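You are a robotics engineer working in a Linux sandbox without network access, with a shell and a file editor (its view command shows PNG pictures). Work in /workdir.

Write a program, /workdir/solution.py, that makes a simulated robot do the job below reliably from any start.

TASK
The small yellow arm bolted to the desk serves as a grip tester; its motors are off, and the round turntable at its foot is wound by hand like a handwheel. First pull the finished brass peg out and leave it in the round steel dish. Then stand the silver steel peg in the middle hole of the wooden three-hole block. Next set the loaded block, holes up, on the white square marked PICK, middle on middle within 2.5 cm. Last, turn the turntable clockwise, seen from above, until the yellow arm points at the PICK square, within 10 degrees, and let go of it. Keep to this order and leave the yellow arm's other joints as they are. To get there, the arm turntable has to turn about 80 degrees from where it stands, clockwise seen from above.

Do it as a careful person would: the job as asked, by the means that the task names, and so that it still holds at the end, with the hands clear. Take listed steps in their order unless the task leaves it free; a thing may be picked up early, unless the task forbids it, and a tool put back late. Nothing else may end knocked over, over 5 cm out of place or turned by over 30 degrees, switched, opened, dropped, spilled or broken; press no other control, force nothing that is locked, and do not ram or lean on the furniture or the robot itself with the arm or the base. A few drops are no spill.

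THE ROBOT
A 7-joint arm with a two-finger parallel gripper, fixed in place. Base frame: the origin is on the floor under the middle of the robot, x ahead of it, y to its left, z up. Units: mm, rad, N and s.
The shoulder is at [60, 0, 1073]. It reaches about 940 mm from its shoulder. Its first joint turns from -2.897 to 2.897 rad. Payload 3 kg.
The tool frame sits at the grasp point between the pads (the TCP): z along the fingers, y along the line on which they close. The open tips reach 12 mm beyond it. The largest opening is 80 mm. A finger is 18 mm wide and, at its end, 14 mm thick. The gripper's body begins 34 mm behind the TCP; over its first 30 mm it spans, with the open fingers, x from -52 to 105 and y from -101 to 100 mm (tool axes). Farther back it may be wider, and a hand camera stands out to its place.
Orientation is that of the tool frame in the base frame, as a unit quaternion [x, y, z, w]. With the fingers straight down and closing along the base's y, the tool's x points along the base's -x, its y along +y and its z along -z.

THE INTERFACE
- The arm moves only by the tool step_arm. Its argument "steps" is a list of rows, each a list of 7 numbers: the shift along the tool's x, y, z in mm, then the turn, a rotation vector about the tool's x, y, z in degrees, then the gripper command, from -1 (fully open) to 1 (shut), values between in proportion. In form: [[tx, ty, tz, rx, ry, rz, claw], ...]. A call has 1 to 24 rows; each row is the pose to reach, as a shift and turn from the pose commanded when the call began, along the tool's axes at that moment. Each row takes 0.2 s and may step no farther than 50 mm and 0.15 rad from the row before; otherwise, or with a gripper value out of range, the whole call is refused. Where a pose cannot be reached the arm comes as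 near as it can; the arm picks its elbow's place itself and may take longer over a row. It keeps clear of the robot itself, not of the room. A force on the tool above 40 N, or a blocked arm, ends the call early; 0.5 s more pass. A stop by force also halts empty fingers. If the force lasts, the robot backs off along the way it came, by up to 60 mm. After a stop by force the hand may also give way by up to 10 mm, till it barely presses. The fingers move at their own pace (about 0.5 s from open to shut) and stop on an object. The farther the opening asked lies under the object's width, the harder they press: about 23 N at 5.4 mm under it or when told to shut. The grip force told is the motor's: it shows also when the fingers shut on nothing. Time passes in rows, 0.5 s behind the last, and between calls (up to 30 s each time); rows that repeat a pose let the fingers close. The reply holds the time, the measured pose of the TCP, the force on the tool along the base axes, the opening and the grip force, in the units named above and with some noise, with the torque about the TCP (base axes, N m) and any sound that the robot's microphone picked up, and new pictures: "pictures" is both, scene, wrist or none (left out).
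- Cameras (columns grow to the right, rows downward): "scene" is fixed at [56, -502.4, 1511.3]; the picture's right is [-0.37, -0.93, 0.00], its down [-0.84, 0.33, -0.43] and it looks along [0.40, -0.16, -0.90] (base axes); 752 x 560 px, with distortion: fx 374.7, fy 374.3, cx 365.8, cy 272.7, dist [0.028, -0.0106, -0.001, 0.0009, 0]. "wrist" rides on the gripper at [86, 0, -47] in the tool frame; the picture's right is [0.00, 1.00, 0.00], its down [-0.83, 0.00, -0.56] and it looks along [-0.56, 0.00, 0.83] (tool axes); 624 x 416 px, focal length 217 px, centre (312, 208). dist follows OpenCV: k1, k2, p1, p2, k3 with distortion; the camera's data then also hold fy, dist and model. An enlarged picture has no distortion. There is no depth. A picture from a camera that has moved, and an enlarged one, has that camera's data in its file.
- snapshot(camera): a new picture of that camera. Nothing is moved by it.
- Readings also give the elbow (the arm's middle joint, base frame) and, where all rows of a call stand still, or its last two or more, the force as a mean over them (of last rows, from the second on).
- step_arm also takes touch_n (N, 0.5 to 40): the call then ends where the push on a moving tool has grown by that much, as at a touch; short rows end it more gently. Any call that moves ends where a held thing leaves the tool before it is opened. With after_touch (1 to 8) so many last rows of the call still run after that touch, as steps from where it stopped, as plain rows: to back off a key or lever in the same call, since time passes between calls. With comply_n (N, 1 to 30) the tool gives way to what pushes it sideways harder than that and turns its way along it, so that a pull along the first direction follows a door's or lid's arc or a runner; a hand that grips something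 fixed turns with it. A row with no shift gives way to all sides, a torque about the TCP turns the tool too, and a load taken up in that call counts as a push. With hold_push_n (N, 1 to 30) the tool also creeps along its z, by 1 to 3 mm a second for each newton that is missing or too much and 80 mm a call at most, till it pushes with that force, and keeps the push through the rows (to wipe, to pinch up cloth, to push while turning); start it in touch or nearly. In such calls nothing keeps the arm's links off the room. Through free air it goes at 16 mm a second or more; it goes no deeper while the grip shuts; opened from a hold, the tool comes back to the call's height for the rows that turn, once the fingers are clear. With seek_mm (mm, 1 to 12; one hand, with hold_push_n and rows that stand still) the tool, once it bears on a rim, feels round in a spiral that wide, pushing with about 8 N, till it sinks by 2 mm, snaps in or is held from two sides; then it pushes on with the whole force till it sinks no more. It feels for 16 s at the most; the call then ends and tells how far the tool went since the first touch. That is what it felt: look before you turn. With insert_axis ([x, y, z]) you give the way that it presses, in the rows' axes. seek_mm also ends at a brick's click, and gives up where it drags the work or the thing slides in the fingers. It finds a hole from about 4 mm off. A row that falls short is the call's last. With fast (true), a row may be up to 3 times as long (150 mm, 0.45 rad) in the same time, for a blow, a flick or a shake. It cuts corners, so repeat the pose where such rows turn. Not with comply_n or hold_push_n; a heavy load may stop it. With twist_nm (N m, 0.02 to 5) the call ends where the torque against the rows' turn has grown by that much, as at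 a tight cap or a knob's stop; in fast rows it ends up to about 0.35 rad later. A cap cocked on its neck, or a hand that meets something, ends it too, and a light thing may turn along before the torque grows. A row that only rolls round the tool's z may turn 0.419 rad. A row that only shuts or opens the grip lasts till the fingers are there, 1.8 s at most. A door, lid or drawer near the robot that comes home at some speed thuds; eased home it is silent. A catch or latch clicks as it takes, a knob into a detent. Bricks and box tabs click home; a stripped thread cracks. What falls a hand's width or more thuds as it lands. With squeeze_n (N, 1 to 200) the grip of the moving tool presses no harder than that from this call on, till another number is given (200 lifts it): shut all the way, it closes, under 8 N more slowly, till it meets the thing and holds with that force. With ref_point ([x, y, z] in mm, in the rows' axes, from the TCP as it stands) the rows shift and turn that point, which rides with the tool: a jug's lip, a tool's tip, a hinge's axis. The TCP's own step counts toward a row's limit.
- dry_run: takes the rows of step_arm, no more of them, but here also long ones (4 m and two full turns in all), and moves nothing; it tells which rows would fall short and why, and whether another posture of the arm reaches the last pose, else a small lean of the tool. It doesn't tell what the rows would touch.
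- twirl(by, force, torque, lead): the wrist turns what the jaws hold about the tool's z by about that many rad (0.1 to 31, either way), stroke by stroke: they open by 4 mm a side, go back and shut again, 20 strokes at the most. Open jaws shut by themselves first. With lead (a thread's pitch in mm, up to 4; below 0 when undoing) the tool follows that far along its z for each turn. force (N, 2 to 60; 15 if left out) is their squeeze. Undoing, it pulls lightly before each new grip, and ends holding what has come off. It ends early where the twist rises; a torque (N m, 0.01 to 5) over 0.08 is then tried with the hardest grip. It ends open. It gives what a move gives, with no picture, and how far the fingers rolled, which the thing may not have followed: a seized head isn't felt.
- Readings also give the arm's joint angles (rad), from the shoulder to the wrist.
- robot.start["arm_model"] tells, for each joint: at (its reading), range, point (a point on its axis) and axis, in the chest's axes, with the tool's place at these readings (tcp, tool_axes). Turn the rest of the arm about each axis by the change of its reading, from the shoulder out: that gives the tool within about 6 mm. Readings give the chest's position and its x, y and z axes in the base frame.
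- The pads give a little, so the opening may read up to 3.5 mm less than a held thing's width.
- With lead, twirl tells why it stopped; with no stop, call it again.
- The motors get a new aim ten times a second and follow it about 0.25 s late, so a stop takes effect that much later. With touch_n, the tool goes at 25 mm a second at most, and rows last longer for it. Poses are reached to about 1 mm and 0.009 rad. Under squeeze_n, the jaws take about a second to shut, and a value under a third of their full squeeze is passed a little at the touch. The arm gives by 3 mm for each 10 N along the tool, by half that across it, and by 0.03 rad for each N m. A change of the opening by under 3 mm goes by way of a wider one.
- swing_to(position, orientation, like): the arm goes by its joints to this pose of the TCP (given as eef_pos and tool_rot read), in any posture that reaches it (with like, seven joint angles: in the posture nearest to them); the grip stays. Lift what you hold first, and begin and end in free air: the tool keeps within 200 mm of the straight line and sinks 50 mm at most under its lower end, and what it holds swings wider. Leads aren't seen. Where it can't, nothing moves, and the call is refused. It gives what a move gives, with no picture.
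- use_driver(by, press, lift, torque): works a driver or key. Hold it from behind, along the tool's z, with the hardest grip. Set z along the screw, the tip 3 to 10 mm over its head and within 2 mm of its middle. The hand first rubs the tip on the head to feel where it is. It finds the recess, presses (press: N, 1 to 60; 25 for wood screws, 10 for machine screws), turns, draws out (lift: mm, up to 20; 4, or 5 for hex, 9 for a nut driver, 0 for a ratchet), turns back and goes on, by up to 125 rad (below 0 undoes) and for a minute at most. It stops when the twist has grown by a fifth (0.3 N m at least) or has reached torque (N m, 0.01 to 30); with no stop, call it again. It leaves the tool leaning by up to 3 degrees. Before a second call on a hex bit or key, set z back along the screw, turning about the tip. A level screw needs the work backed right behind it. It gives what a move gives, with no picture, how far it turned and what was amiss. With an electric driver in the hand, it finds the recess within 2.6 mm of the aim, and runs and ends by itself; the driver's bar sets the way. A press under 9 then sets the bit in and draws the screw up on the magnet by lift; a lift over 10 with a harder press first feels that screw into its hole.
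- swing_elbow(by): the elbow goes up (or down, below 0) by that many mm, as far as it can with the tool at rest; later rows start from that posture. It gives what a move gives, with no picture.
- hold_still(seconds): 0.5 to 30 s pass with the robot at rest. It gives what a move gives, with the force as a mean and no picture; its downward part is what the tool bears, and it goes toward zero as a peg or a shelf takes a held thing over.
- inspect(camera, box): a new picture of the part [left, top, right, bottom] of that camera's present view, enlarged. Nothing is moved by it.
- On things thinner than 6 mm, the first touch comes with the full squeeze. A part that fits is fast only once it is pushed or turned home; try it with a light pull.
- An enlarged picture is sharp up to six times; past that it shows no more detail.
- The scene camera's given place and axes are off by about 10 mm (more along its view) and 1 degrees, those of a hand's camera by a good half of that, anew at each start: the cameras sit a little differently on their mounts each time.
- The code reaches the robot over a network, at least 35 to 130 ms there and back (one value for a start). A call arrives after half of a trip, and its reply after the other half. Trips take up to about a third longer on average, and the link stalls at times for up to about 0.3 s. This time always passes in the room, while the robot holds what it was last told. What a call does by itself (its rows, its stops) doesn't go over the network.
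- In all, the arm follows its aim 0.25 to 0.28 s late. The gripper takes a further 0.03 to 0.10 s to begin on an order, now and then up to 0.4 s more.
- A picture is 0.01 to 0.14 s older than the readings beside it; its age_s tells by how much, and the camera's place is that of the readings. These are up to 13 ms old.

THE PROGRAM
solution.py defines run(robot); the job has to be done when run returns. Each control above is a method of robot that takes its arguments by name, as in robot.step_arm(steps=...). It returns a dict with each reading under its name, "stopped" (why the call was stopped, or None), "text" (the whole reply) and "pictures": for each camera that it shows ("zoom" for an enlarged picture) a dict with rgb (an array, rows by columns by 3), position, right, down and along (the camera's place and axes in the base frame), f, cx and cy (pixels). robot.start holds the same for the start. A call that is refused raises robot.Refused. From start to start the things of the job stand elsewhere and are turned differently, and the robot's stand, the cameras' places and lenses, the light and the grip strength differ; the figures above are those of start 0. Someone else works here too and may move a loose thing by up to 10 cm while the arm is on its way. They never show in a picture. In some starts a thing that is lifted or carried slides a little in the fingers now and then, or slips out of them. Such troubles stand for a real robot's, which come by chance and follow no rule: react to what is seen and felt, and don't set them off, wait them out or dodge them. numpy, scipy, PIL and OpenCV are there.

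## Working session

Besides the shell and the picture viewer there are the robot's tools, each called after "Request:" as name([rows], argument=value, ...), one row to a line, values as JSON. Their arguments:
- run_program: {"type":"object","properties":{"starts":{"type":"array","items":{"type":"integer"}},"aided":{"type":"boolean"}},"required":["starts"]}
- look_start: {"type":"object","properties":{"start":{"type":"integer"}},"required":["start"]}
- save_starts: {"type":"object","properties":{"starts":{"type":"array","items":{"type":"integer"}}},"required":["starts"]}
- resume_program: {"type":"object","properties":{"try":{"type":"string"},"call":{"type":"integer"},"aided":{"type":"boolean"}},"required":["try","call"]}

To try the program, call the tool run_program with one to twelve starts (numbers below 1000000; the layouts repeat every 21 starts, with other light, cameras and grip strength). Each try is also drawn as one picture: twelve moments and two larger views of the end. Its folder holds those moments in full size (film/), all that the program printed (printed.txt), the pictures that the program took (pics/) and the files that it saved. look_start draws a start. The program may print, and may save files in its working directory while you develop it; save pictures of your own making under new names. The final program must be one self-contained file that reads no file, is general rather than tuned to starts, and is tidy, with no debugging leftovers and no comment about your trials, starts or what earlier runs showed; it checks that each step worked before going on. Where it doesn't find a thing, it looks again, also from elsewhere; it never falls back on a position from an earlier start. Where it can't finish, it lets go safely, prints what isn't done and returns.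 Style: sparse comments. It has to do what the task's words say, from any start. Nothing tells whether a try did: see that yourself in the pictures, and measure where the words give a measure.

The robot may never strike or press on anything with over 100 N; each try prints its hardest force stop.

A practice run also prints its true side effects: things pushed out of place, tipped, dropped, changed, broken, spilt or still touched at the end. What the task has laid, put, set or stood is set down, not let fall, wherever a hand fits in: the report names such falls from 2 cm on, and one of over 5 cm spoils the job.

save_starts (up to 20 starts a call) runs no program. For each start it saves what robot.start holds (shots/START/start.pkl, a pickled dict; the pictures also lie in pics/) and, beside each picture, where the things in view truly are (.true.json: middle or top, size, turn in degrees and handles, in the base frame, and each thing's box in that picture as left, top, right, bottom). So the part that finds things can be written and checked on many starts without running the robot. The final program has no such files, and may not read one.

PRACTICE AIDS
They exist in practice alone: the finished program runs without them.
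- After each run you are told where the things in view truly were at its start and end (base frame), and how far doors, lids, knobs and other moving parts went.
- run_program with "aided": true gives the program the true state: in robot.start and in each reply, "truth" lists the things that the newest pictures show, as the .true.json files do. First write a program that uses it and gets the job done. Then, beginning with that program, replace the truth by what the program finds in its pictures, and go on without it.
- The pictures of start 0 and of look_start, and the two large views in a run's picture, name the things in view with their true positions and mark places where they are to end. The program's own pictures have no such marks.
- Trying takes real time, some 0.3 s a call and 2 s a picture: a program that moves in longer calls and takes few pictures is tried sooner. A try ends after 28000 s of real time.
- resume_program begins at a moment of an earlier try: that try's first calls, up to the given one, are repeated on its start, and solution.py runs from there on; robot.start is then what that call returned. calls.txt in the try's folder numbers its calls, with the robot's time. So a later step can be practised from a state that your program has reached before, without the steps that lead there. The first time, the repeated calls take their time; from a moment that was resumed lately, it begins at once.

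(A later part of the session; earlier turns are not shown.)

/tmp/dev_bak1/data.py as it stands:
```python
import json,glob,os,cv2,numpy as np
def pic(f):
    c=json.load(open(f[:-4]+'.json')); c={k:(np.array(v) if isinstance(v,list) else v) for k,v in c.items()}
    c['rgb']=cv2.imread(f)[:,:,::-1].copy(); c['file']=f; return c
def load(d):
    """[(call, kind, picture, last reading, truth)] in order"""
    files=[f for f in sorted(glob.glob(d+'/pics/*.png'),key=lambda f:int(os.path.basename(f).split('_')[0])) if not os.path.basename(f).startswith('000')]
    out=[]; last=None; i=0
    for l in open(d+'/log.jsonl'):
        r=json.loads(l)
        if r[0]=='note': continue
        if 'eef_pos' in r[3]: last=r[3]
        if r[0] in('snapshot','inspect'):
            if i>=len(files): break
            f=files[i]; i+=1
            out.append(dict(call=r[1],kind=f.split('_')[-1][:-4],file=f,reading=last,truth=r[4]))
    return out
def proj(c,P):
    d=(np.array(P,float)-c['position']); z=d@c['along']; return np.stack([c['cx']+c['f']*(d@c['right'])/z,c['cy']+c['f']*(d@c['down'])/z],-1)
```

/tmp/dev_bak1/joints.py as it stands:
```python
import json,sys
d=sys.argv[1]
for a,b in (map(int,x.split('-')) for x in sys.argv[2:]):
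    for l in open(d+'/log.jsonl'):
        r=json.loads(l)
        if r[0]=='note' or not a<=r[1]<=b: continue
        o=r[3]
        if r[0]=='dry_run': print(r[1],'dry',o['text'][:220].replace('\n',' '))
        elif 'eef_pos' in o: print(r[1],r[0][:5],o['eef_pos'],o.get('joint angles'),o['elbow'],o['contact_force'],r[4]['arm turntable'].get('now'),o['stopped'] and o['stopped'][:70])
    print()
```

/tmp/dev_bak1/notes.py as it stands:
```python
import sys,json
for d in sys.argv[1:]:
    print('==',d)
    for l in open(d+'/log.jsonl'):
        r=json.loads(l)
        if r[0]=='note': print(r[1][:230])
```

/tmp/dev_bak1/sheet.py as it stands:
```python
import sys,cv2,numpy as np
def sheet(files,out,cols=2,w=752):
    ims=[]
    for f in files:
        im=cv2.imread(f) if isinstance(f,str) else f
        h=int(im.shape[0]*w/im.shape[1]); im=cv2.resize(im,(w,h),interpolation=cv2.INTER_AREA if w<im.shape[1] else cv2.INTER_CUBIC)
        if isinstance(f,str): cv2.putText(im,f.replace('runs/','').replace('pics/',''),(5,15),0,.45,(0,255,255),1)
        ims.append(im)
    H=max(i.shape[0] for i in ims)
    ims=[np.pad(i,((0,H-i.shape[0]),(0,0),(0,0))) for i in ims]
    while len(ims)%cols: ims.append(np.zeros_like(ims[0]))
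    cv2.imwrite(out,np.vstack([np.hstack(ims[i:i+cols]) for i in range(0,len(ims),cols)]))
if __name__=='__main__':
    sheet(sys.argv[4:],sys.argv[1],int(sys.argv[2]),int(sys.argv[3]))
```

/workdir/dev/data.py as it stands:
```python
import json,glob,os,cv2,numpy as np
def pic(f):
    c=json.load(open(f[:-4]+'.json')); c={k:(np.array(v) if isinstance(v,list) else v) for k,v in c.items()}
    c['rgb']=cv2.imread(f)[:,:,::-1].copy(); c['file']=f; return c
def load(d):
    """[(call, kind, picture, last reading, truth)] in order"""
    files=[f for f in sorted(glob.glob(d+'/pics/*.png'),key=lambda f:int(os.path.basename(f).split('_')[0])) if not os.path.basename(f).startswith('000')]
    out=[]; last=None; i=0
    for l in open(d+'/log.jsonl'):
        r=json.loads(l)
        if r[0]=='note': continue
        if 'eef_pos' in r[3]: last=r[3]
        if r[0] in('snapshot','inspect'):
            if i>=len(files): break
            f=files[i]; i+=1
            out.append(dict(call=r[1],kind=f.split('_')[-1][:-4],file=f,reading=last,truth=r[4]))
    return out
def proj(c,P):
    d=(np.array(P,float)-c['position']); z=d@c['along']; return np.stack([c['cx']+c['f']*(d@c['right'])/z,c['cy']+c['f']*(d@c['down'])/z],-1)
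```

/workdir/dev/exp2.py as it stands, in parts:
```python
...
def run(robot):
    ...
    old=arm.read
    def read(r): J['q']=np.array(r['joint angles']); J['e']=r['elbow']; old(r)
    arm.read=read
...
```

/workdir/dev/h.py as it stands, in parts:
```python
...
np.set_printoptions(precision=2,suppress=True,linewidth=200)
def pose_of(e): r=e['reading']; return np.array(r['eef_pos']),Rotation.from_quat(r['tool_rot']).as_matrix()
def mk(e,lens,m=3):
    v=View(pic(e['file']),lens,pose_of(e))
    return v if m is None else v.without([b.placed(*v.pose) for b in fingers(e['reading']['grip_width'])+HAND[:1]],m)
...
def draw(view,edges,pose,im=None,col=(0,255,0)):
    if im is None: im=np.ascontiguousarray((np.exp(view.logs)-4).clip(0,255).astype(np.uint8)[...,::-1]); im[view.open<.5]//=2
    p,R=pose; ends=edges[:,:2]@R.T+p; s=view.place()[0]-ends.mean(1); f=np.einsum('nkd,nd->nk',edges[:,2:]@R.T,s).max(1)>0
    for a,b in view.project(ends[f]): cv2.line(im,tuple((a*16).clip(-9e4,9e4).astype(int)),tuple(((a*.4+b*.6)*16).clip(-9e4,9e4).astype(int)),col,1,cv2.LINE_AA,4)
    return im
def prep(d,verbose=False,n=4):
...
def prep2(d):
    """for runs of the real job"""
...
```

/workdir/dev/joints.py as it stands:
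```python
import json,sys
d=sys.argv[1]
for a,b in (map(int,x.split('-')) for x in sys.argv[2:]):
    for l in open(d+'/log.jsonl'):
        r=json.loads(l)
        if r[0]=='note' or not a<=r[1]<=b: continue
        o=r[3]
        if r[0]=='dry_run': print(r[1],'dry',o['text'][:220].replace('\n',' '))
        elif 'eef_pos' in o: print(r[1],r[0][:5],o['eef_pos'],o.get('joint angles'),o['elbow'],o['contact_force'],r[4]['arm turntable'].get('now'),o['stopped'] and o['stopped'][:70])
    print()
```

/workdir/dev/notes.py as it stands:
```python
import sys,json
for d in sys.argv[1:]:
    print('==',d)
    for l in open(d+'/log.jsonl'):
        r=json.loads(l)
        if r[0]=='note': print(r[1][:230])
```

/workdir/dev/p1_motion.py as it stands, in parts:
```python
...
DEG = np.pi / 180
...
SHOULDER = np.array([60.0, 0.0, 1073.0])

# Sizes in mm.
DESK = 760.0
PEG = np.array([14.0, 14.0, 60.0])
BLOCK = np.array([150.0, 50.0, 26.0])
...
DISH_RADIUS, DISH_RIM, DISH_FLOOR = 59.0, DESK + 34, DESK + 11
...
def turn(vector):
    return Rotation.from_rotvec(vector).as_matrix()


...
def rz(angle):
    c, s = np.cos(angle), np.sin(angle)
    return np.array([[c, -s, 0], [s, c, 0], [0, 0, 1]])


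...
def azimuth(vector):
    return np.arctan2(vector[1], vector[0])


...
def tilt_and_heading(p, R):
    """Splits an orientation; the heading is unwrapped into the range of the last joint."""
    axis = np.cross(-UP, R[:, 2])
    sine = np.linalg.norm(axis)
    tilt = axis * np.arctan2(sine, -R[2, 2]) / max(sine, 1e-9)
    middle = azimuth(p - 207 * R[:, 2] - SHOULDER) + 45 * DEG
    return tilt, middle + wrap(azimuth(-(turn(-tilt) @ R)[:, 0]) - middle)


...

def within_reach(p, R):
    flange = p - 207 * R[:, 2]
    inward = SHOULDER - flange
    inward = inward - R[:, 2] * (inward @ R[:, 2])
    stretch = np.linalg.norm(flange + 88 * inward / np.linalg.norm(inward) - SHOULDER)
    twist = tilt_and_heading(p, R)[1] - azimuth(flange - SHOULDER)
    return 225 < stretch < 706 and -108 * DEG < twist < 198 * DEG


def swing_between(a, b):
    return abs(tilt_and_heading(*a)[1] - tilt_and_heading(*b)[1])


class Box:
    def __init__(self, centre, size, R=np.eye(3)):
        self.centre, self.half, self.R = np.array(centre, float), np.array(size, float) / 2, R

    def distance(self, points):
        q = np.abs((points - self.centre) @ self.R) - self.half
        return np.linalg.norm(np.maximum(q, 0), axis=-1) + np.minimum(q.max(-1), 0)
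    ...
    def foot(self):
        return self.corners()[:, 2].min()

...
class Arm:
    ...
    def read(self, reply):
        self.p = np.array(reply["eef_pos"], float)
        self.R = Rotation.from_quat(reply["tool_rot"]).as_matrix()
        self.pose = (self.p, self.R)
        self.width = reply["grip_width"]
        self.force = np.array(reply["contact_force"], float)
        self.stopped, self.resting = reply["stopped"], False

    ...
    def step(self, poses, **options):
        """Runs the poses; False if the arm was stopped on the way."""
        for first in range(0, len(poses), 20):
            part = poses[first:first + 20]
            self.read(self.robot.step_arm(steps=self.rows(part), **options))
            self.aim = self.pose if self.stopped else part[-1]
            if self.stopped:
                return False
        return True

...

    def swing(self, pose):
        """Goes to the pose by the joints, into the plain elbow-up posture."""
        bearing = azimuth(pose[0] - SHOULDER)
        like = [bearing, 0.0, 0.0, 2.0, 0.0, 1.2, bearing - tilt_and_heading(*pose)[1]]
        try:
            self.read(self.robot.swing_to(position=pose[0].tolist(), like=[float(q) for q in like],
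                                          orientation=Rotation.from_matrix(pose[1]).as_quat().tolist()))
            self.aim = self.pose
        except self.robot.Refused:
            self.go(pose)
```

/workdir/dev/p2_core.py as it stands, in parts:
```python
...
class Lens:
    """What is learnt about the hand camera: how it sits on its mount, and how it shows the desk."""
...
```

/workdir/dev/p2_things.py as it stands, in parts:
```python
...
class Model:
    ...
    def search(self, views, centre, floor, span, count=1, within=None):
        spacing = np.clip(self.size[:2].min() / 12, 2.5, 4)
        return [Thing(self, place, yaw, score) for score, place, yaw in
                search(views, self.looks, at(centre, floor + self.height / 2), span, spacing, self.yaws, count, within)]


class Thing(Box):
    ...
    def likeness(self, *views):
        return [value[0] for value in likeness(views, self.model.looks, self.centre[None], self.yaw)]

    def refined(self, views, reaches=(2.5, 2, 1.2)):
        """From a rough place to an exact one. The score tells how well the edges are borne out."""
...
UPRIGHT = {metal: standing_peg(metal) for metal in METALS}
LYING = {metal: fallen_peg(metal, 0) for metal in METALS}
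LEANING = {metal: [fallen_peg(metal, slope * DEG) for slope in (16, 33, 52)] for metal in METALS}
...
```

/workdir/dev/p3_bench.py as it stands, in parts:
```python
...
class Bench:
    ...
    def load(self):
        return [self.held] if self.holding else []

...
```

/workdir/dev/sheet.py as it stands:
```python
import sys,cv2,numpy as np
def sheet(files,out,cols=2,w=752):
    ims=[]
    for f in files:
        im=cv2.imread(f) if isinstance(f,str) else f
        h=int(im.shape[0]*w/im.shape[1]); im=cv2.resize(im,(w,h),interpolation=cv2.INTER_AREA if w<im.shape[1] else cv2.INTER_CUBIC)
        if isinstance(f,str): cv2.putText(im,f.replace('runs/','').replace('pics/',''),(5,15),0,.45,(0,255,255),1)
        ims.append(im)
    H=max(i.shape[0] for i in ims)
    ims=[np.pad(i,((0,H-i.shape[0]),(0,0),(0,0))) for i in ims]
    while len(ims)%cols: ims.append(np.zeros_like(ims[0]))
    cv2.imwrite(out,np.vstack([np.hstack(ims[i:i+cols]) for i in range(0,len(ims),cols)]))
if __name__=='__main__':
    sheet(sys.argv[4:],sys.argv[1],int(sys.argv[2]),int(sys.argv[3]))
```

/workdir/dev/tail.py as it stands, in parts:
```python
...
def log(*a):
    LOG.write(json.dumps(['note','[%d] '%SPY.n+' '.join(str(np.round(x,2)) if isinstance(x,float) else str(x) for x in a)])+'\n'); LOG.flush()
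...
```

View /tmp/a.png

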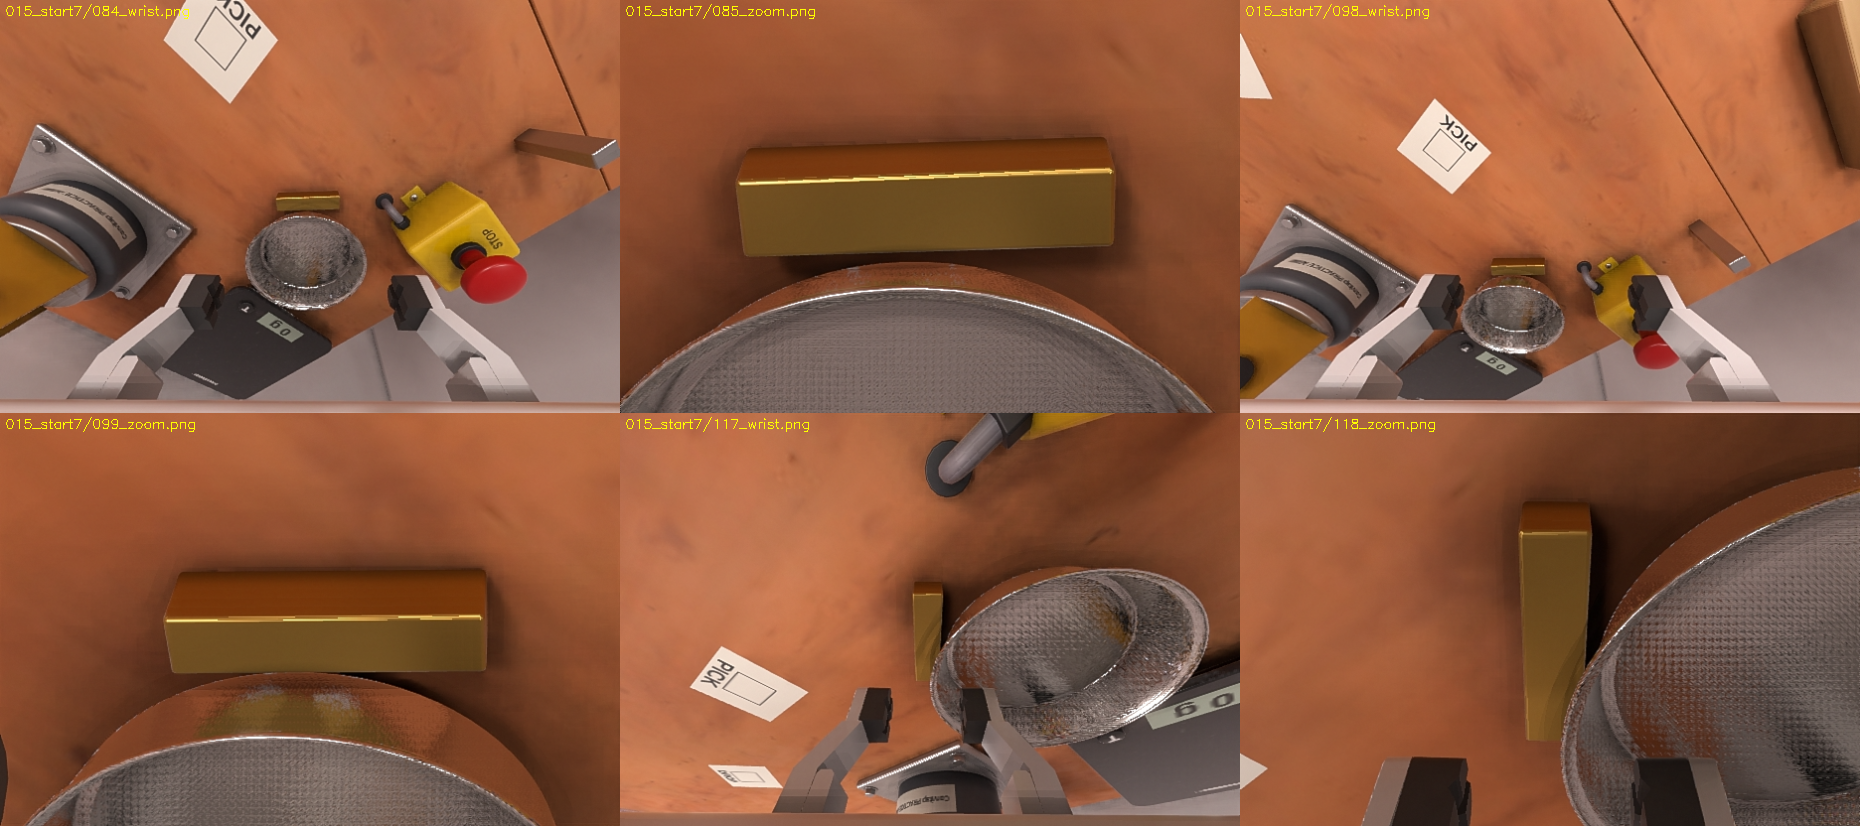

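```bash
cd /workdir; python3 dev/joints.py runs/015_start9 323-331 | cut -c1-200; python3 dev/joints.py runs/015_start9 161-162 202-203| cut -c1-260;  python3 dev/notes.py runs/015_start11 | grep -A7 "^\[103\] stock" | cut -c1-200; python3 dev/joints.py runs/015_start11 102-105 | cut -c1-200; python3 dev/notes.py runs/015_start14 | grep -v "^\[[0-9]*\]      " | grep -v "in_hand\|heading ag" | sed -n 20,62p | cut -c1-170; for s in 10 12; do python3 dev/notes.py runs/015_start$s | grep -A9 SCEN | grep -v "^\[[0-9]*\]      " | cut -c1-170;python3 dev/notes.py runs/015_start$s | grep "leaning" | cut -c1-150; done
```

```text
323 step_ [724.1, 11.6, 917.0] [-2.302, -0.794, 2.185, 1.712, 0.588, 0.995, -1.852] [283.7, 147.7, 1259.6] [0.2, 0.2, 0.1] 80.0 None
327 step_ [683.4, 89.1, 965.4] [-1.874, -0.642, 2.005, 2.021, 0.278, 0.672, -2.121] [194.4, 183.3, 1304.3] [0.6, 0.5, 0.5] 80.0 None
328 step_ [873.1, -13.8, 857.8] [-2.393, -1.721, 1.808, 1.517, 0.059, -0.574, -1.635] [340.7, 149.5, 1007.5] [-0.3, 0.3, 0.2] 80.0 None
329 step_ [901.8, -19.4, 859.1] [-2.501, -1.695, 1.862, 1.344, 0.136, -0.504, -1.785] [352.0, 125.6, 1010.8] [-0.1, -0.5, 0.6] 80.0 stopped in row 8: the arm was blocked (forearm on something outside)
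330 step_ [889.1, -15.5, 860.9] [-2.464, -1.653, 1.908, 1.424, 0.138, -0.543, -1.836] [353.1, 135.3, 1018.3] [-0.1, 0.5, -0.2] 80.0 stopped in row 3: the arm was blocked; the commanded pose is now the
331 step_ [683.4, 90.6, 963.7] [-1.869, -0.653, 2.004, 2.023, 0.274, 0.668, -2.115] [196.6, 187.0, 1300.9] [0.3, 0.2, 1.3] 80.0 None

161 step_ [479.5, 102.7, 798.4] [0.033, 0.326, 0.213, 2.754, 0.122, -0.241, -0.265] [237.3, 26.5, 1346.6] [0.1, 0.2, -0.2] 80.0 None

202 step_ [462.6, 95.6, 796.4] [-1.854, -0.464, 2.335, 2.573, 1.873, 0.272, -1.621] [171.0, 169.4, 1331.7] [-0.4, 0.1, -1.7] 80.0 None

[103] stock 10.3s clutter 2038 theta 81.57 80.0 pick [-0.2 -0.1  0. ] mount [ -3.9   0.3 -13.7]
[103]      foot plate  err [-1.1 -0.4] yaw 0.0 sc 0.72 []
[103]      stop button  err [-2.2 -2.1] yaw 0.0 sc 0.87 [0.91]
[103]      block  err [-0.2 -2.1] yaw -0.1 sc 0.60 [0.66]
[103]      dish  err [-0.3  0.6] yaw 0.0 sc 0.92 [0.69, 0.5]
[103]      brass lying err [-0.   0.5  0. ] yaw 89.8 sc 0.96 [0.68, 0.48, 0.45, 0.45]
[103]      steel lying err [209.8 -85.6   0. ] yaw 37.0 sc 0.60 [0.6, 0.59, 0.57, 0.55]
[103] >> move_steel
102 step_ [743.4, -37.0, 1086.8] [0.517, 0.483, -0.705, 1.494, 0.269, 1.23, -2.344] [261.4, 53.6, 1321.0] [-0.3, -0.2, -0.5] 80.0 None
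104 step_ [743.4, -37.0, 1086.8] [0.517, 0.483, -0.705, 1.494, 0.269, 1.23, -2.342] [261.4, 53.6, 1321.0] [0.3, -0.2, 0.1] 80.0 None
105 step_ [743.4, -37.0, 1086.8] [0.517, 0.483, -0.705, 1.494, 0.269, 1.23, -2.342] [261.4, 53.6, 1321.0] [0.6, -0.9, -0.5] 80.0 None

[77]   feel False [ -0.  -0. -35.] went [ -0.8  -0.6 -35.1] z 796.9
[81]   held [ 0.6  0.1 29.2] tilt 0.5 true [ 2.1  0.7 28.3] 3
[81] >> set_down
[82]   choose 1.7s cost 2 of 6 [583.3 150.8 828.7] head -90 tilt 24
[84]   feel False [ -0.  -0. -30.] went [  0.8  -0.6 -30.5] z 828.1
[88] SCENARIO ('steel', 'along', 0, 0) {'name': 'steel peg', 'centre': [583.0, 143.0, 767.0], 'size': [14.0, 14.0, 60.0], 'yaw': -180.0, 'tilt': 90, 'foot_top_z': [760.0,
[88] !! set_down Retry('scenario')
[88] >> free_hand
[90] >> survey
[104] stock 9.2s clutter 2587 theta 82.2 80.0 pick [-0.1  0.   0. ] mount [-0.6 -3.8 12. ]
[104] >> move_steel
[110]   measure steel True lying err [ 0.3 -0.2  0. ] yaw -90.0 sc 1.00 col 1.00 shown 1.00
[110] >> stand_steel_up
[110] >> drag steel
[112]   choose 1.2s cost 35 of 125 [578.9 142.8 789.4] head 0 tilt 20 [-45.   0.   0.]
[113] MOVED steel peg [583.0, 143.0, 767.0] -> [568.0, 199.0, 767.0] -180.0 90
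[114] MOVED steel peg [568.0, 199.0, 767.0] -> [566.0, 206.0, 767.0] -180.0 90
[114]   feel False [ -0.  -0. -33.] went [ -1.9   1.8 -35.4] z 781.0
[120]   measure steel False lying err [ 15.9 -62.7   0. ] yaw -89.2 sc 0.30 col 0.00 shown 1.00
[121]   choose 0.8s cost 24 of 13 [543.8 142.8 887.2] head 0 tilt 6
[125]   measure steel False lying err [ 17.5 -62.7   0. ] yaw -89.7 sc 0.27 col 0.00 shown 1.00
[125] >> survey
[138] stock 7.4s clutter 2927 theta 81.7 80.0 pick [-0.1  0.   0. ] mount [-0.6 -3.8 12. ]
[144]   measure steel True leaning 43/90 err [-4.9  4.1  9.6] yaw 68.2 sc 0.60 col 1.00 shown 1.00
[144] >> drag steel
[146]   choose 1.3s cost -15 of 122 [565.9 205.7 787. ] head -30 tilt 0 [-39.   22.5   0. ]
[148]   feel True [ -0.  -0. -33.] went [  0.3  -0.8 -24.1] z 786.4
[149] MOVED steel peg [567.0, 206.0, 767.0] -> [544.0, 221.0, 767.0] -180.0 90
[154]   GLANCE moved steel [526.6 227.3 767. ] -> [541.6 222.3 767. ] lying err [-2.4  1.3  0. ] yaw -90.0 sc 0.97
[155]   measure steel True lying err [-0.6  0.4  0. ] yaw -89.7 sc 1.00 col 1.00 shown 1.00
[156]   choose 0.7s cost 14 of 12 [543.5 203.4 775.5] head 90 tilt 18 24
[160]   measure steel True lying err [-0.4  0.6  0. ] yaw -89.9 sc 0.98 col 1.00 shown 1.00
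[164]   feel False [ -0.  -0. -34.] went [ -0.5   0.4 -34.3] z 775.2
[168]   held [-14.4  -0.   13.3] tilt 89.9 true [-14.5   0.   13.7] 90
[168] >> set_down
[169]   choose 3.9s cost 18 of 107 [519.  211.2 807.8] head 90 tilt 72
[172]   held [-14.4  -0.   13.3] tilt 0.3 true [-14.9   0.   14.2] 0
[175]   feel True [ -0.   -0.  -20.2] went [ -1.6   0.9 -10.1] z 807.9
[177] >> move_steel
[182]   measure steel True  err [0.3 0.1 0. ] yaw -0.6 sc 1.00 col 1.00 shown 1.00
[183]   choose 0.8s cost 0 of 12 [518.3 203.1 797. ] head 89 tilt 0 32
[187]   measure steel True  err [-0.  -0.7  0. ] yaw -0.7 sc 0.94 col 0.99 shown 1.00
[190]   feel False [ -0.   -0.  -34.1] went [ -0.9   0.1 -34.7] z 796.4
[55] SCENARIO ('brass', 'dish', 30, 0) {'name': 'brass peg', 'centre': [758.0, 253.0, 789.0], 'size': [14.0, 14.0, 60.0], 'yaw': 0.0, 'tilt': 35, 'foot_top_z': [760.0, 81
[55] !! move_brass Retry('scenario')
[55] >> free_hand
[57] >> survey
[70]   heading agreement 0.48
[70] stock 5.0s clutter 2403 theta 81.37 80.0 pick [-0.3 -0.4  0. ] mount [2.4 1.1 0.5]
[70]      brass leaning 38/35 err [ 1.7  4.1 -1.1] yaw 90.0 sc 0.50 [0.5, 0.49, 0.49, 0.48]
[75]   measure brass True leaning 35/35 err [-0.2 -0.1 -0.7] yaw 91.1 sc 0.99 col 0.87 shown 1.00
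[80]   measure brass True leaning 37/35 err [-1.   0.1 -0.3] yaw 99.3 sc 0.92 col 0.93 shown 1.00
[101]   measure brass True leaning 38/90 err [-19.4  -5.5  27.4] yaw -131.6 sc 0.75 col 0.80 shown 1.00
[54] SCENARIO ('brass', 'block', 45, 0.3) {'name': 'brass peg', 'centre': [539.0, 292.0, 767.0], 'size': [14.0, 14.0, 60.0], 'yaw': 147.0, 'tilt': 90, 'foot_top_z': [760.
[54] !! move_brass Retry('scenario')
[54] >> free_hand
[56] >> survey
[69]   heading agreement 0.45
[69] stock 4.3s clutter 2078 theta 81.44 80.0 pick [-0.1 -0.3  0. ] mount [-1.1 -2.7  2.4]
```

```bash
cd /workdir; cat > dev/t25.py <<'E'
exec(open('dev/h.py').read())
import pickle
TN={'brass':'brass peg','steel':'steel peg'}
CASES=[('015_start9',110,'steel'),('015_start9',121,'steel'),('015_start9',126,'steel'),('015_start9',131,'steel'),('015_start14',144,'steel'),('015_start10',75,'brass'),('015_start10',80,'brass'),('015_start10',101,'brass')]
P=pickle.load(open('/tmp/prep.pkl','rb')) if os.path.exists('/tmp/prep.pkl') else {}
def get(d):
    if d not in P:
        L,lens,*_=prep2('runs/'+d); P[d]=(L,lens.mount,lens.offset,lens.desk); pickle.dump(P,open('/tmp/prep.pkl','wb'))
    L,*a=P[d]; lens=Lens(); lens.mount,lens.offset,lens.desk=a; return L,lens
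if __name__=='__main__':
  ims=[]
  for d,c,n in CASES:
    L,lens=get(d); e=[e for e in L if e['call']==c][0]; v=mk(e,lens,2.5); t=e['truth'][TN[n]]; C=np.array(t['centre'])
    floor=DISH_FLOOR if C[2]==778 else DESK
    print(d,c,t['tilt'],t['yaw'],C); im=None
    for k,m in enumerate([UPRIGHT[n],LYING[n]]+LEANING[n]):
        for g in m.search([v],C,floor,25,2):
            r=g.refined([v]); print('    ',k,'%.2f'%g.score,g.centre-C,'%.0f'%(g.yaw/DEG),'-> %.2f col %.2f'%(r.score,r.likeness(v)[0]),r.centre-C,'yaw %.0f tilt %.0f foot %.0f'%(r.yaw/DEG,np.degrees(np.arccos(r.R[2,2])),r.foot()-floor))
            if im is None or r.score>best: best=r.score; im=draw(v,m.edges,(r.centre,r.R))
    ims.append(im)
  sheet(ims,'/tmp/a.png',4,460)
E
python3 dev/t25.py
```

```text
015_start9 110 56 -70.0 [577. 113. 784.]
     0 0.74 [2.5 5.  6. ] 30 -> 0.67 col 0.60 [3.27 3.96 6.  ] yaw 26 tilt 0 foot 0
     0 0.65 [-20.   -7.5   6. ] 30 -> 0.57 col 0.58 [-30.38 -11.99   6.  ] yaw 31 tilt 0 foot 0
     1 0.87 [  0.    2.5 -17. ] 30 -> 0.70 col 0.84 [  7.76   7.   -17.  ] yaw 30 tilt 90 foot 0
     1 0.54 [ 25.   17.5 -17. ] 30 -> 0.56 col 0.69 [ 17.73  12.77 -17.  ] yaw 30 tilt 90 foot 0
     2 0.95 [ 0.   2.5 -9. ] 30 -> 0.99 col 0.94 [ 1.45  2.36 -7.19] yaw 27 tilt 65 foot -3
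     2 0.59 [25. 15. -9.] 30 -> 0.64 col 0.54 [19.36 13.31 -6.69] yaw 29 tilt 84 foot 7
     3 0.95 [ 0.    2.5  -1.79] 30 -> 0.88 col 0.74 [ 0.13  0.65 -1.29] yaw 21 tilt 53 foot -2
     3 0.70 [-22.5  -10.    -1.79] 210 -> 0.55 col 0.81 [-9.16 -2.67 -6.48] yaw -149 tilt 69 foot 0
     4 0.96 [-2.5   2.5   3.95] 30 -> 0.78 col 0.71 [ 0.09  0.66 -1.23] yaw 16 tilt 53 foot -2
     4 0.77 [-25.   -12.5    3.95] 210 -> 0.49 col 0.85 [-25.47 -11.56   7.6 ] yaw -154 tilt 40 foot 4
015_start9 121 56 -71.0 [578. 114. 784.]
     0 0.71 [-2.5 25.   6. ] 30 -> 0.56 col 0.76 [-1.76 26.48  6.  ] yaw 13 tilt 0 foot 0
     1 0.84 [  7.5 -15.  -17. ] 0 -> 0.64 col 0.91 [  8.32 -14.31 -17.  ] yaw -3 tilt 90 foot 0
     1 0.48 [-22.5 -12.5 -17. ] 0 -> 0.30 col 0.62 [-14.85 -12.82 -17.  ] yaw -7 tilt 90 foot 0
     2 0.85 [ 5.  -7.5 -9. ] 15 -> 0.90 col 0.55 [ 2.55 -3.65 -4.33] yaw 25 tilt 57 foot -4
     2 0.58 [-22.5  -5.   -9. ] 165 -> 0.42 col 0.74 [-16.94   1.62  -1.38] yaw 158 tilt 73 foot 6
     3 0.98 [ 0.    0.   -1.79] 30 -> 0.96 col 0.78 [ 0.91 -0.99 -1.27] yaw 23 tilt 56 foot -1
     3 0.68 [-25.     5.    -1.79] 135 -> 0.58 col 0.79 [-19.42  -1.75  -6.71] yaw 141 tilt 59 foot -6
     4 0.61 [15.    5.    3.95] 120 -> 0.58 col 0.24 [14.6   5.73  3.71] yaw 95 tilt 35 foot -2
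     4 0.50 [-25.    10.     3.95] 120 -> 0.71 col 0.40 [-23.23   3.79 -11.31] yaw 112 tilt 39 foot -15
015_start9 126 56 -71.0 [578. 114. 784.]
     0 0.67 [-7.5 20.   6. ] 15 -> 0.75 col 0.39 [-7.23 18.12  6.  ] yaw 5 tilt 0 foot 0
     1 0.83 [ 25.   -7.5 -17. ] 0 -> 0.45 col 0.84 [ 25.24  -7.88 -17.  ] yaw 2 tilt 90 foot 0
     1 0.74 [ -5. -10. -17.] 0 -> 0.47 col 0.85 [  3.16  -8.97 -17.  ] yaw 7 tilt 90 foot 0
     2 0.96 [ 7.5 -2.5 -9. ] 15 -> 0.88 col 0.71 [ 2.04 -1.74 -2.58] yaw 25 tilt 57 foot -2
     2 0.59 [-20.   -7.5  -9. ] 180 -> 0.49 col 0.74 [-13.38  -6.17  -7.92] yaw 176 tilt 77 foot 1
     3 0.98 [ 0.    0.   -1.79] 30 -> 0.89 col 0.82 [ 1.67 -1.47 -2.09] yaw 21 tilt 56 foot -2
     3 0.70 [-25.    -2.5   -1.79] 165 -> 0.58 col 0.78 [-18.13  -0.03   0.3 ] yaw 161 tilt 62 foot 4
     4 0.62 [-5.    5.    3.95] 45 -> 0.90 col 0.54 [ 0.37 -0.57 -0.38] yaw 18 tilt 52 foot -2
     4 0.51 [20.    7.5   3.95] 45 -> 0.45 col 0.53 [10.22  8.34  7.41] yaw 41 tilt 36 foot 2
015_start9 131 56 -71.0 [578. 114. 784.]
     0 0.35 [-12.5   0.    6. ] 15 -> 0.73 col 0.35 [-12.72   0.36   6.  ] yaw 30 tilt 0 foot 0
     1 0.65 [  0.   0. -17.] 30 -> 0.69 col 0.66 [  1.09  -2.33 -17.  ] yaw 19 tilt 90 foot 0
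     1 0.36 [-25. -15. -17.] 30 -> 0.73 col 0.47 [-17.38  -8.97 -17.  ] yaw 24 tilt 90 foot 0
     2 0.63 [-10.  -5.  -9.] 210 -> 0.68 col 0.67 [ -9.93  -5.68 -11.08] yaw -155 tilt 75 foot -3
     2 0.46 [17.5  5.  -9. ] 15 -> 0.71 col 0.56 [ 6.05  1.88 -7.44] yaw 23 tilt 78 foot 2
     3 0.69 [ 0.    0.   -1.79] 30 -> 0.89 col 0.57 [-0.11 -0.78 -0.06] yaw 23 tilt 55 foot 0
     3 0.63 [-25.   -10.    -1.79] 195 -> 0.68 col 0.59 [ -6.32  -2.99 -15.4 ] yaw -153 tilt 67 foot -10
     4 0.64 [-22.5   -7.5    3.95] 195 -> 0.58 col 0.44 [-18.52 -10.48   3.28] yaw -161 tilt 37 foot -2
     4 0.57 [0.   5.   3.95] 45 -> 0.88 col 0.53 [-2.57  0.15  3.55] yaw 28 tilt 38 foot -1
015_start14 144 90 -180.0 [566. 206. 767.]
     0 0.63 [-15.    2.5  23. ] 45 -> 0.62 col 0.57 [-16.91   1.18  23.  ] yaw 56 tilt 0 foot 0
     1 1.00 [0. 0. 0.] 90 -> 0.91 col 1.00 [-0.13 -0.09  0.  ] yaw 90 tilt 90 foot 0
     2 0.83 [-2.5  2.5  8. ] 90 -> 0.96 col 0.84 [ 0.   -0.58 -0.44] yaw 90 tilt 88 foot -2
     2 0.47 [ -2.5 -25.    8. ] 270 -> 0.35 col 0.60 [ -1.78 -19.74   5.83] yaw -95 tilt 72 foot -3
     3 0.92 [-5.   12.5  15.21] 105 -> 0.65 col 0.75 [-3.56 15.66 11.15] yaw 99 tilt 53 foot -7
     3 0.66 [ -5.   -12.5   15.21] 255 -> 0.37 col 0.65 [ -2.85 -14.01   9.52] yaw -97 tilt 64 foot -3
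     4 0.84 [-10.     5.    20.95] 240 -> 0.55 col 0.93 [-11.97   9.08  29.27] yaw -118 tilt 40 foot 9
     4 0.55 [-10.   -20.    20.95] 240 -> 0.34 col 0.64 [-9.81 -8.97 23.03] yaw -125 tilt 32 foot 1
015_start10 75 35 0.0 [758. 253. 789.]
     0 0.80 [0. 5. 1.] 0 -> 0.80 col 0.69 [-0.37  2.7   1.  ] yaw 2 tilt 0 foot 0
     0 0.64 [  0. -20.   1.] 0 -> 0.60 col 0.50 [  0.75 -21.25   1.  ] yaw 1 tilt 0 foot 0
     1 0.90 [  0.   5. -22.] 90 -> 0.76 col 0.90 [  0.39   5.41 -22.  ] yaw 90 tilt 90 foot 0
     1 0.44 [  0. -25. -22.] 90 -> 0.52 col 0.57 [ -0.01 -19.86 -22.  ] yaw 88 tilt 90 foot 0
     2 0.93 [  0.   5. -14.] 90 -> 0.89 col 0.85 [ 0.68  4.28 -9.05] yaw 88 tilt 78 foot 7
     2 0.57 [  0. -25. -14.] 270 -> 0.64 col 0.57 [ -0.29 -24.98 -12.96] yaw -92 tilt 82 foot 5
     3 0.88 [ 0.    0.   -6.79] 90 -> 1.00 col 0.89 [ 0.43  3.47 -3.81] yaw 89 tilt 50 foot 0
     3 0.56 [  0.   -25.    -6.79] 270 -> 0.51 col 0.56 [  0.2  -25.65  -7.92] yaw -89 tilt 64 foot 1
     4 0.93 [ 0.    2.5  -1.05] 90 -> 0.99 col 0.87 [-0.21 -0.19 -0.75] yaw 91 tilt 35 foot -0
     4 0.82 [  0.   -22.5   -1.05] 270 -> 0.46 col 0.78 [  0.15 -23.72   2.47] yaw -89 tilt 39 foot 3
015_start10 80 35 0.0 [758. 253. 789.]
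     0 0.66 [ 0.  -7.5  1. ] 0 -> 0.82 col 0.51 [ 0.53 -3.81  1.  ] yaw 1 tilt 0 foot 0
     1 0.84 [  0.   5. -22.] 90 -> 0.66 col 0.81 [  1.21   3.64 -22.  ] yaw 87 tilt 90 foot 0
     1 0.43 [  0. -25. -22.] 90 -> 0.53 col 0.59 [  0.57 -17.97 -22.  ] yaw 91 tilt 90 foot 0
     2 0.85 [  0.   5. -14.] 90 -> 0.77 col 0.86 [  0.78   2.13 -12.12] yaw 88 tilt 75 foot 2
     2 0.65 [  0.  -22.5 -14. ] 270 -> 0.49 col 0.74 [ -0.28  -8.09 -14.83] yaw -89 tilt 80 foot 2
     3 0.86 [ 0.   15.   -6.79] 90 -> 0.68 col 0.86 [ 0.12  9.6  -4.35] yaw 91 tilt 58 foot 3
     3 0.75 [  0.   -12.5   -6.79] 270 -> 0.64 col 0.75 [  0.1    1.1  -12.02] yaw -89 tilt 77 foot 3
     4 0.95 [ 0.    2.5  -1.05] 90 -> 0.92 col 0.80 [-1.    0.12 -0.36] yaw 99 tilt 37 foot -0
     4 0.68 [  0.   -22.5   -1.05] 270 -> 0.76 col 0.70 [  0.44 -16.18 -11.7 ] yaw -87 tilt 30 foot -12
015_start10 101 90 60.0 [761. 321. 778.]
     0 0.80 [-22.5 -15.   23. ] 75 -> 0.70 col 0.60 [-22.02 -15.15  23.  ] yaw 65 tilt 0 foot 0
     0 0.58 [  2.5 -25.   23. ] 60 -> 0.85 col 0.58 [  2.27 -24.25  23.  ] yaw 61 tilt 0 foot 0
     1 0.91 [ 0.  -2.5  0. ] 150 -> 0.73 col 0.83 [ 0.   -1.22  0.  ] yaw 147 tilt 90 foot 0
     1 0.39 [-25.  15.   0.] 150 -> 0.62 col 0.57 [-17.28   7.11   0.  ] yaw 150 tilt 90 foot 0
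     2 0.86 [-2.5 -5.   8. ] 165 -> 0.85 col 0.83 [-3.4  -4.87 10.31] yaw 161 tilt 74 foot 1
     2 0.47 [-25.  10.   8.] 150 -> 0.70 col 0.41 [-24.07  10.46   7.74] yaw 154 tilt 76 foot 0
     3 0.87 [ -2.5  -10.    15.21] 315 -> 0.86 col 0.70 [-3.71 -6.11 12.9 ] yaw -44 tilt 68 foot 1
     3 0.51 [-25.     2.5   15.21] 165 -> 0.74 col 0.45 [-24.96   0.87  15.88] yaw 164 tilt 53 foot -1
     4 0.71 [-17.5   -5.    20.95] 285 -> 0.74 col 0.69 [-18.91  -5.02  23.57] yaw -71 tilt 39 foot 2
     4 0.69 [  7.5  -17.5   20.95] 195 -> 0.76 col 0.67 [  4.84 -19.89  28.16] yaw -167 tilt 36 foot 6
```

View /tmp/a.png

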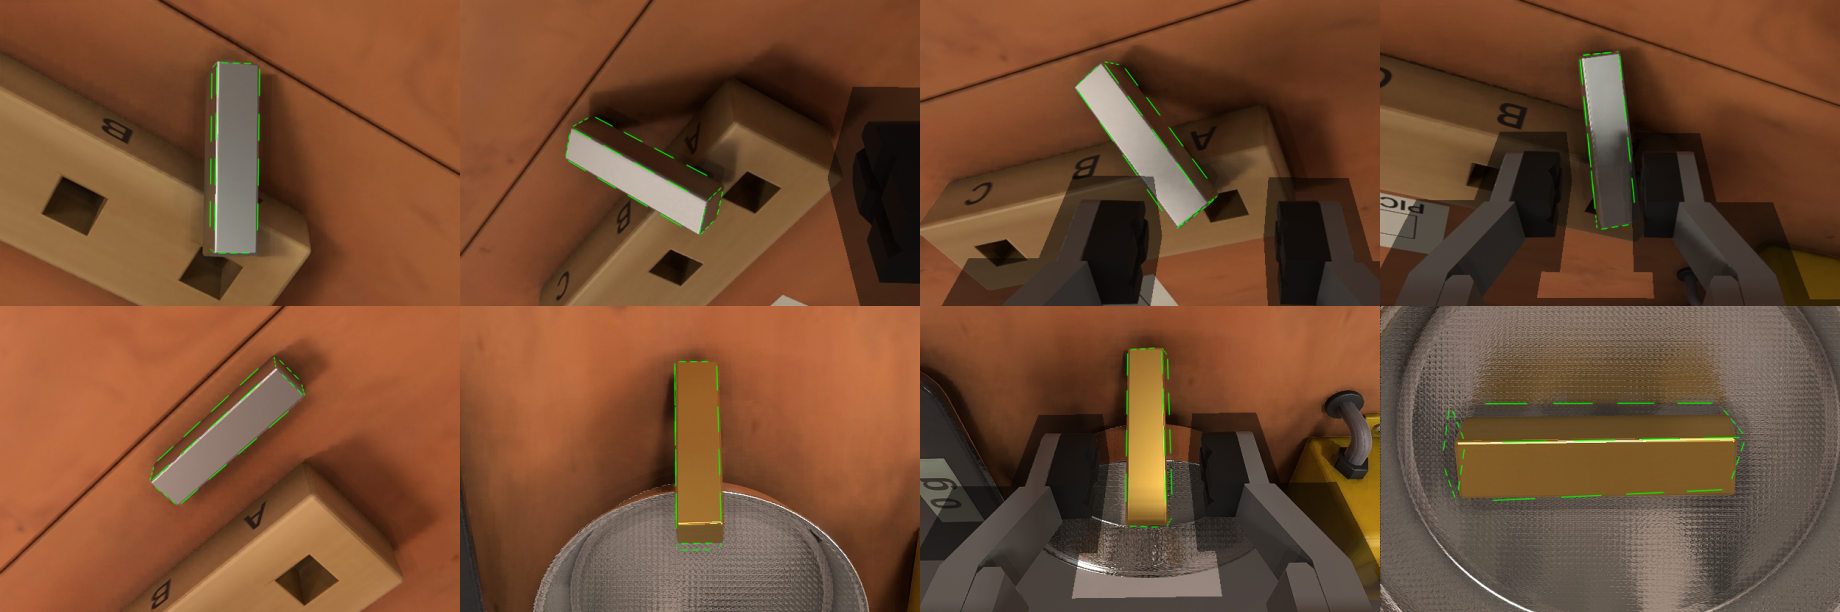

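```bash
cd /workdir; python3 - <<'E'
import sys; sys.path.insert(0,'dev'); from sub import sub
sub('dev/p1_motion.py',[
('''def within_reach(p, R):
    flange = p - 207 * R[:, 2]
    inward = SHOULDER - flange
    inward = inward - R[:, 2] * (inward @ R[:, 2])
    stretch = np.linalg.norm(flange + 88 * inward / np.linalg.norm(inward) - SHOULDER)
    twist = tilt_and_heading(p, R)[1] - azimuth(flange - SHOULDER)
    return 225 < stretch < 706 and -108 * DEG < twist < 198 * DEG
''','''def within_reach(p, R):
    flange = p - FLANGE * R[:, 2] - SHOULDER
    outward = flange - R[:, 2] * (flange @ R[:, 2])
    stretch = np.linalg.norm(flange - WRIST * outward / np.linalg.norm(outward))
    twist = tilt_and_heading(p, R)[1] - azimuth(flange)
    return 225 < stretch < 706 and -108 * DEG < twist < 198 * DEG


def strain(p, R):
    """Grows as the wrist gets straight, where the arm is apt to swing its elbow round."""
    flange = p - FLANGE * R[:, 2] - SHOULDER
    left = rz(azimuth(flange))[:, 1]
    wrist = flange - WRIST * np.cross(R[:, 2], left)
    stretch = np.linalg.norm(wrist)
    dip = np.arccos(np.clip((stretch ** 2 + FOREARM ** 2 - UPPER_ARM ** 2) / (2 * FOREARM * stretch), -1, 1))
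    forearm = turn((dip + 0.21) * left) @ wrist / stretch
    bend = np.arctan2(R[:, 2] @ np.cross(left, forearm), R[:, 2] @ forearm) + abs(R[:, 2] @ left)
    return 50 * max(0, 0.45 - bend)
'''),
('middle = azimuth(p - 207 * R[:, 2] - SHOULDER)','middle = azimuth(p - FLANGE * R[:, 2] - SHOULDER)'),
('''# Sizes in mm.
''','''# Sizes in mm.
UPPER_ARM, FOREARM, WRIST, FLANGE = 327.0, 393.0, 88.0, 207.0
'''),
('''        self.width = reply["grip_width"]
''','''        self.width, self.joints = reply["grip_width"], reply["joint angles"]
'''),
('''    def swing(self, pose):
''','''    def plain(self):
        """Whether the elbow is up and neither the shoulder nor the wrist is turned over."""
        return abs(self.joints[2]) < 1.1 and abs(self.joints[4]) < 1.4 and self.joints[5] > 0.1

    def swing(self, pose):
'''),
])
E
cat > dev/t26.py <<'E'
exec(open('dev/h.py').read())
import glob
src=open('dev/p1_motion.py').read(); src=src[src.index('def strain'):src.index('def swing_between')].replace('return 50 * max(0, 0.45 - bend)','return bend'); exec(src)
rows=[]
for f in glob.glob('runs/01[2-5]_*/log.jsonl'):
    for l in open(f):
        r=json.loads(l)
        if r[0]=='step_arm':
            o=r[3]; p=np.array(o['eef_pos']); R=Rotation.from_quat(o['tool_rot']).as_matrix(); rows.append([strain(p,R),*o['joint angles'],int(f.split('start')[1].split('/')[0]),r[1]])
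A=np.array(rows)
for lo in np.arange(-.8,2.4,.2):
    m=(A[:,0]>=lo)&(A[:,0]<lo+.2)
    if m.any(): print('%.1f'%lo,m.sum(),'q6',np.percentile(A[m,6],[0,10,50,90,100]),'|q3|',np.percentile(abs(A[m,3]),[50,90,100]),'|q5|',np.percentile(abs(A[m,5]),[50,90,100]))
m=(abs(A[:,3])>1.1); print({int(s):(m&(A[:,8]==s)).sum() for s in np.unique(A[:,8])})
E
python3 dev/t26.py | sed 's/np.int64//g'
```

```text
-0.8 9 q6 [0.49 0.49 0.5  0.56 0.57] |q3| [1.33 1.34 1.34] |q5| [2.4  2.51 2.51]
-0.6 58 q6 [-0.58 -0.56  0.44  0.8   1.01] |q3| [0.3  1.49 1.91] |q5| [2.52 2.68 2.82]
-0.4 88 q6 [-0.56 -0.46  0.27  0.61  0.74] |q3| [0.25 2.34 2.76] |q5| [1.97 2.55 2.76]
-0.2 39 q6 [-0.42 -0.36  0.25  0.69  0.85] |q3| [0.46 0.7  2.31] |q5| [1.8  2.37 2.48]
-0.0 36 q6 [-0.04 -0.03  0.28  0.86  0.92] |q3| [0.16 0.54 2.51] |q5| [0.81 2.12 2.23]
0.2 115 q6 [-0.12 -0.03  0.36  0.68  0.99] |q3| [0.42 2.11 2.4 ] |q5| [0.39 1.79 2.11]
0.4 376 q6 [-0.02  0.41  0.55  0.71  1.11] |q3| [0.23 0.91 2.5 ] |q5| [0.22 0.84 2.02]
0.6 315 q6 [0.35 0.61 0.7  0.9  1.16] |q3| [0.24 0.58 2.42] |q5| [0.26 1.42 1.89]
0.8 339 q6 [0.4  0.76 0.88 1.   1.21] |q3| [0.2  0.48 2.23] |q5| [0.23 1.39 1.82]
1.0 205 q6 [0.67 0.87 1.   1.08 1.17] |q3| [0.27 0.73 2.19] |q5| [0.33 1.11 1.73]
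1.2 734 q6 [0.84 1.18 1.26 1.35 1.76] |q3| [0.29 1.24 2.43] |q5| [0.09 0.5  1.65]
1.4 88 q6 [0.98 1.11 1.37 1.41 1.57] |q3| [0.1  0.5  0.96] |q5| [0.24 0.72 1.57]
1.6 32 q6 [1.19 1.22 1.33 1.6  1.6 ] |q3| [0.32 0.81 0.81] |q5| [0.81 1.25 1.26]
1.8 13 q6 [1.58 1.59 1.81 1.95 1.95] |q3| [0.78 2.35 2.35] |q5| [0.34 1.1  1.1 ]
2.0 1 q6 [2.03 2.03 2.03 2.03 2.03] |q3| [2.32 2.32 2.32] |q5| [0.31 0.31 0.31]
{4: (0), 5: (0), 7: (0), 8: (0), 9: (124), 10: (0), 11: (70), 12: (0), 14: (0), 21: (0), 23: (0), 24: (0), 27: (0), 34: (43), 37: (3)}
```

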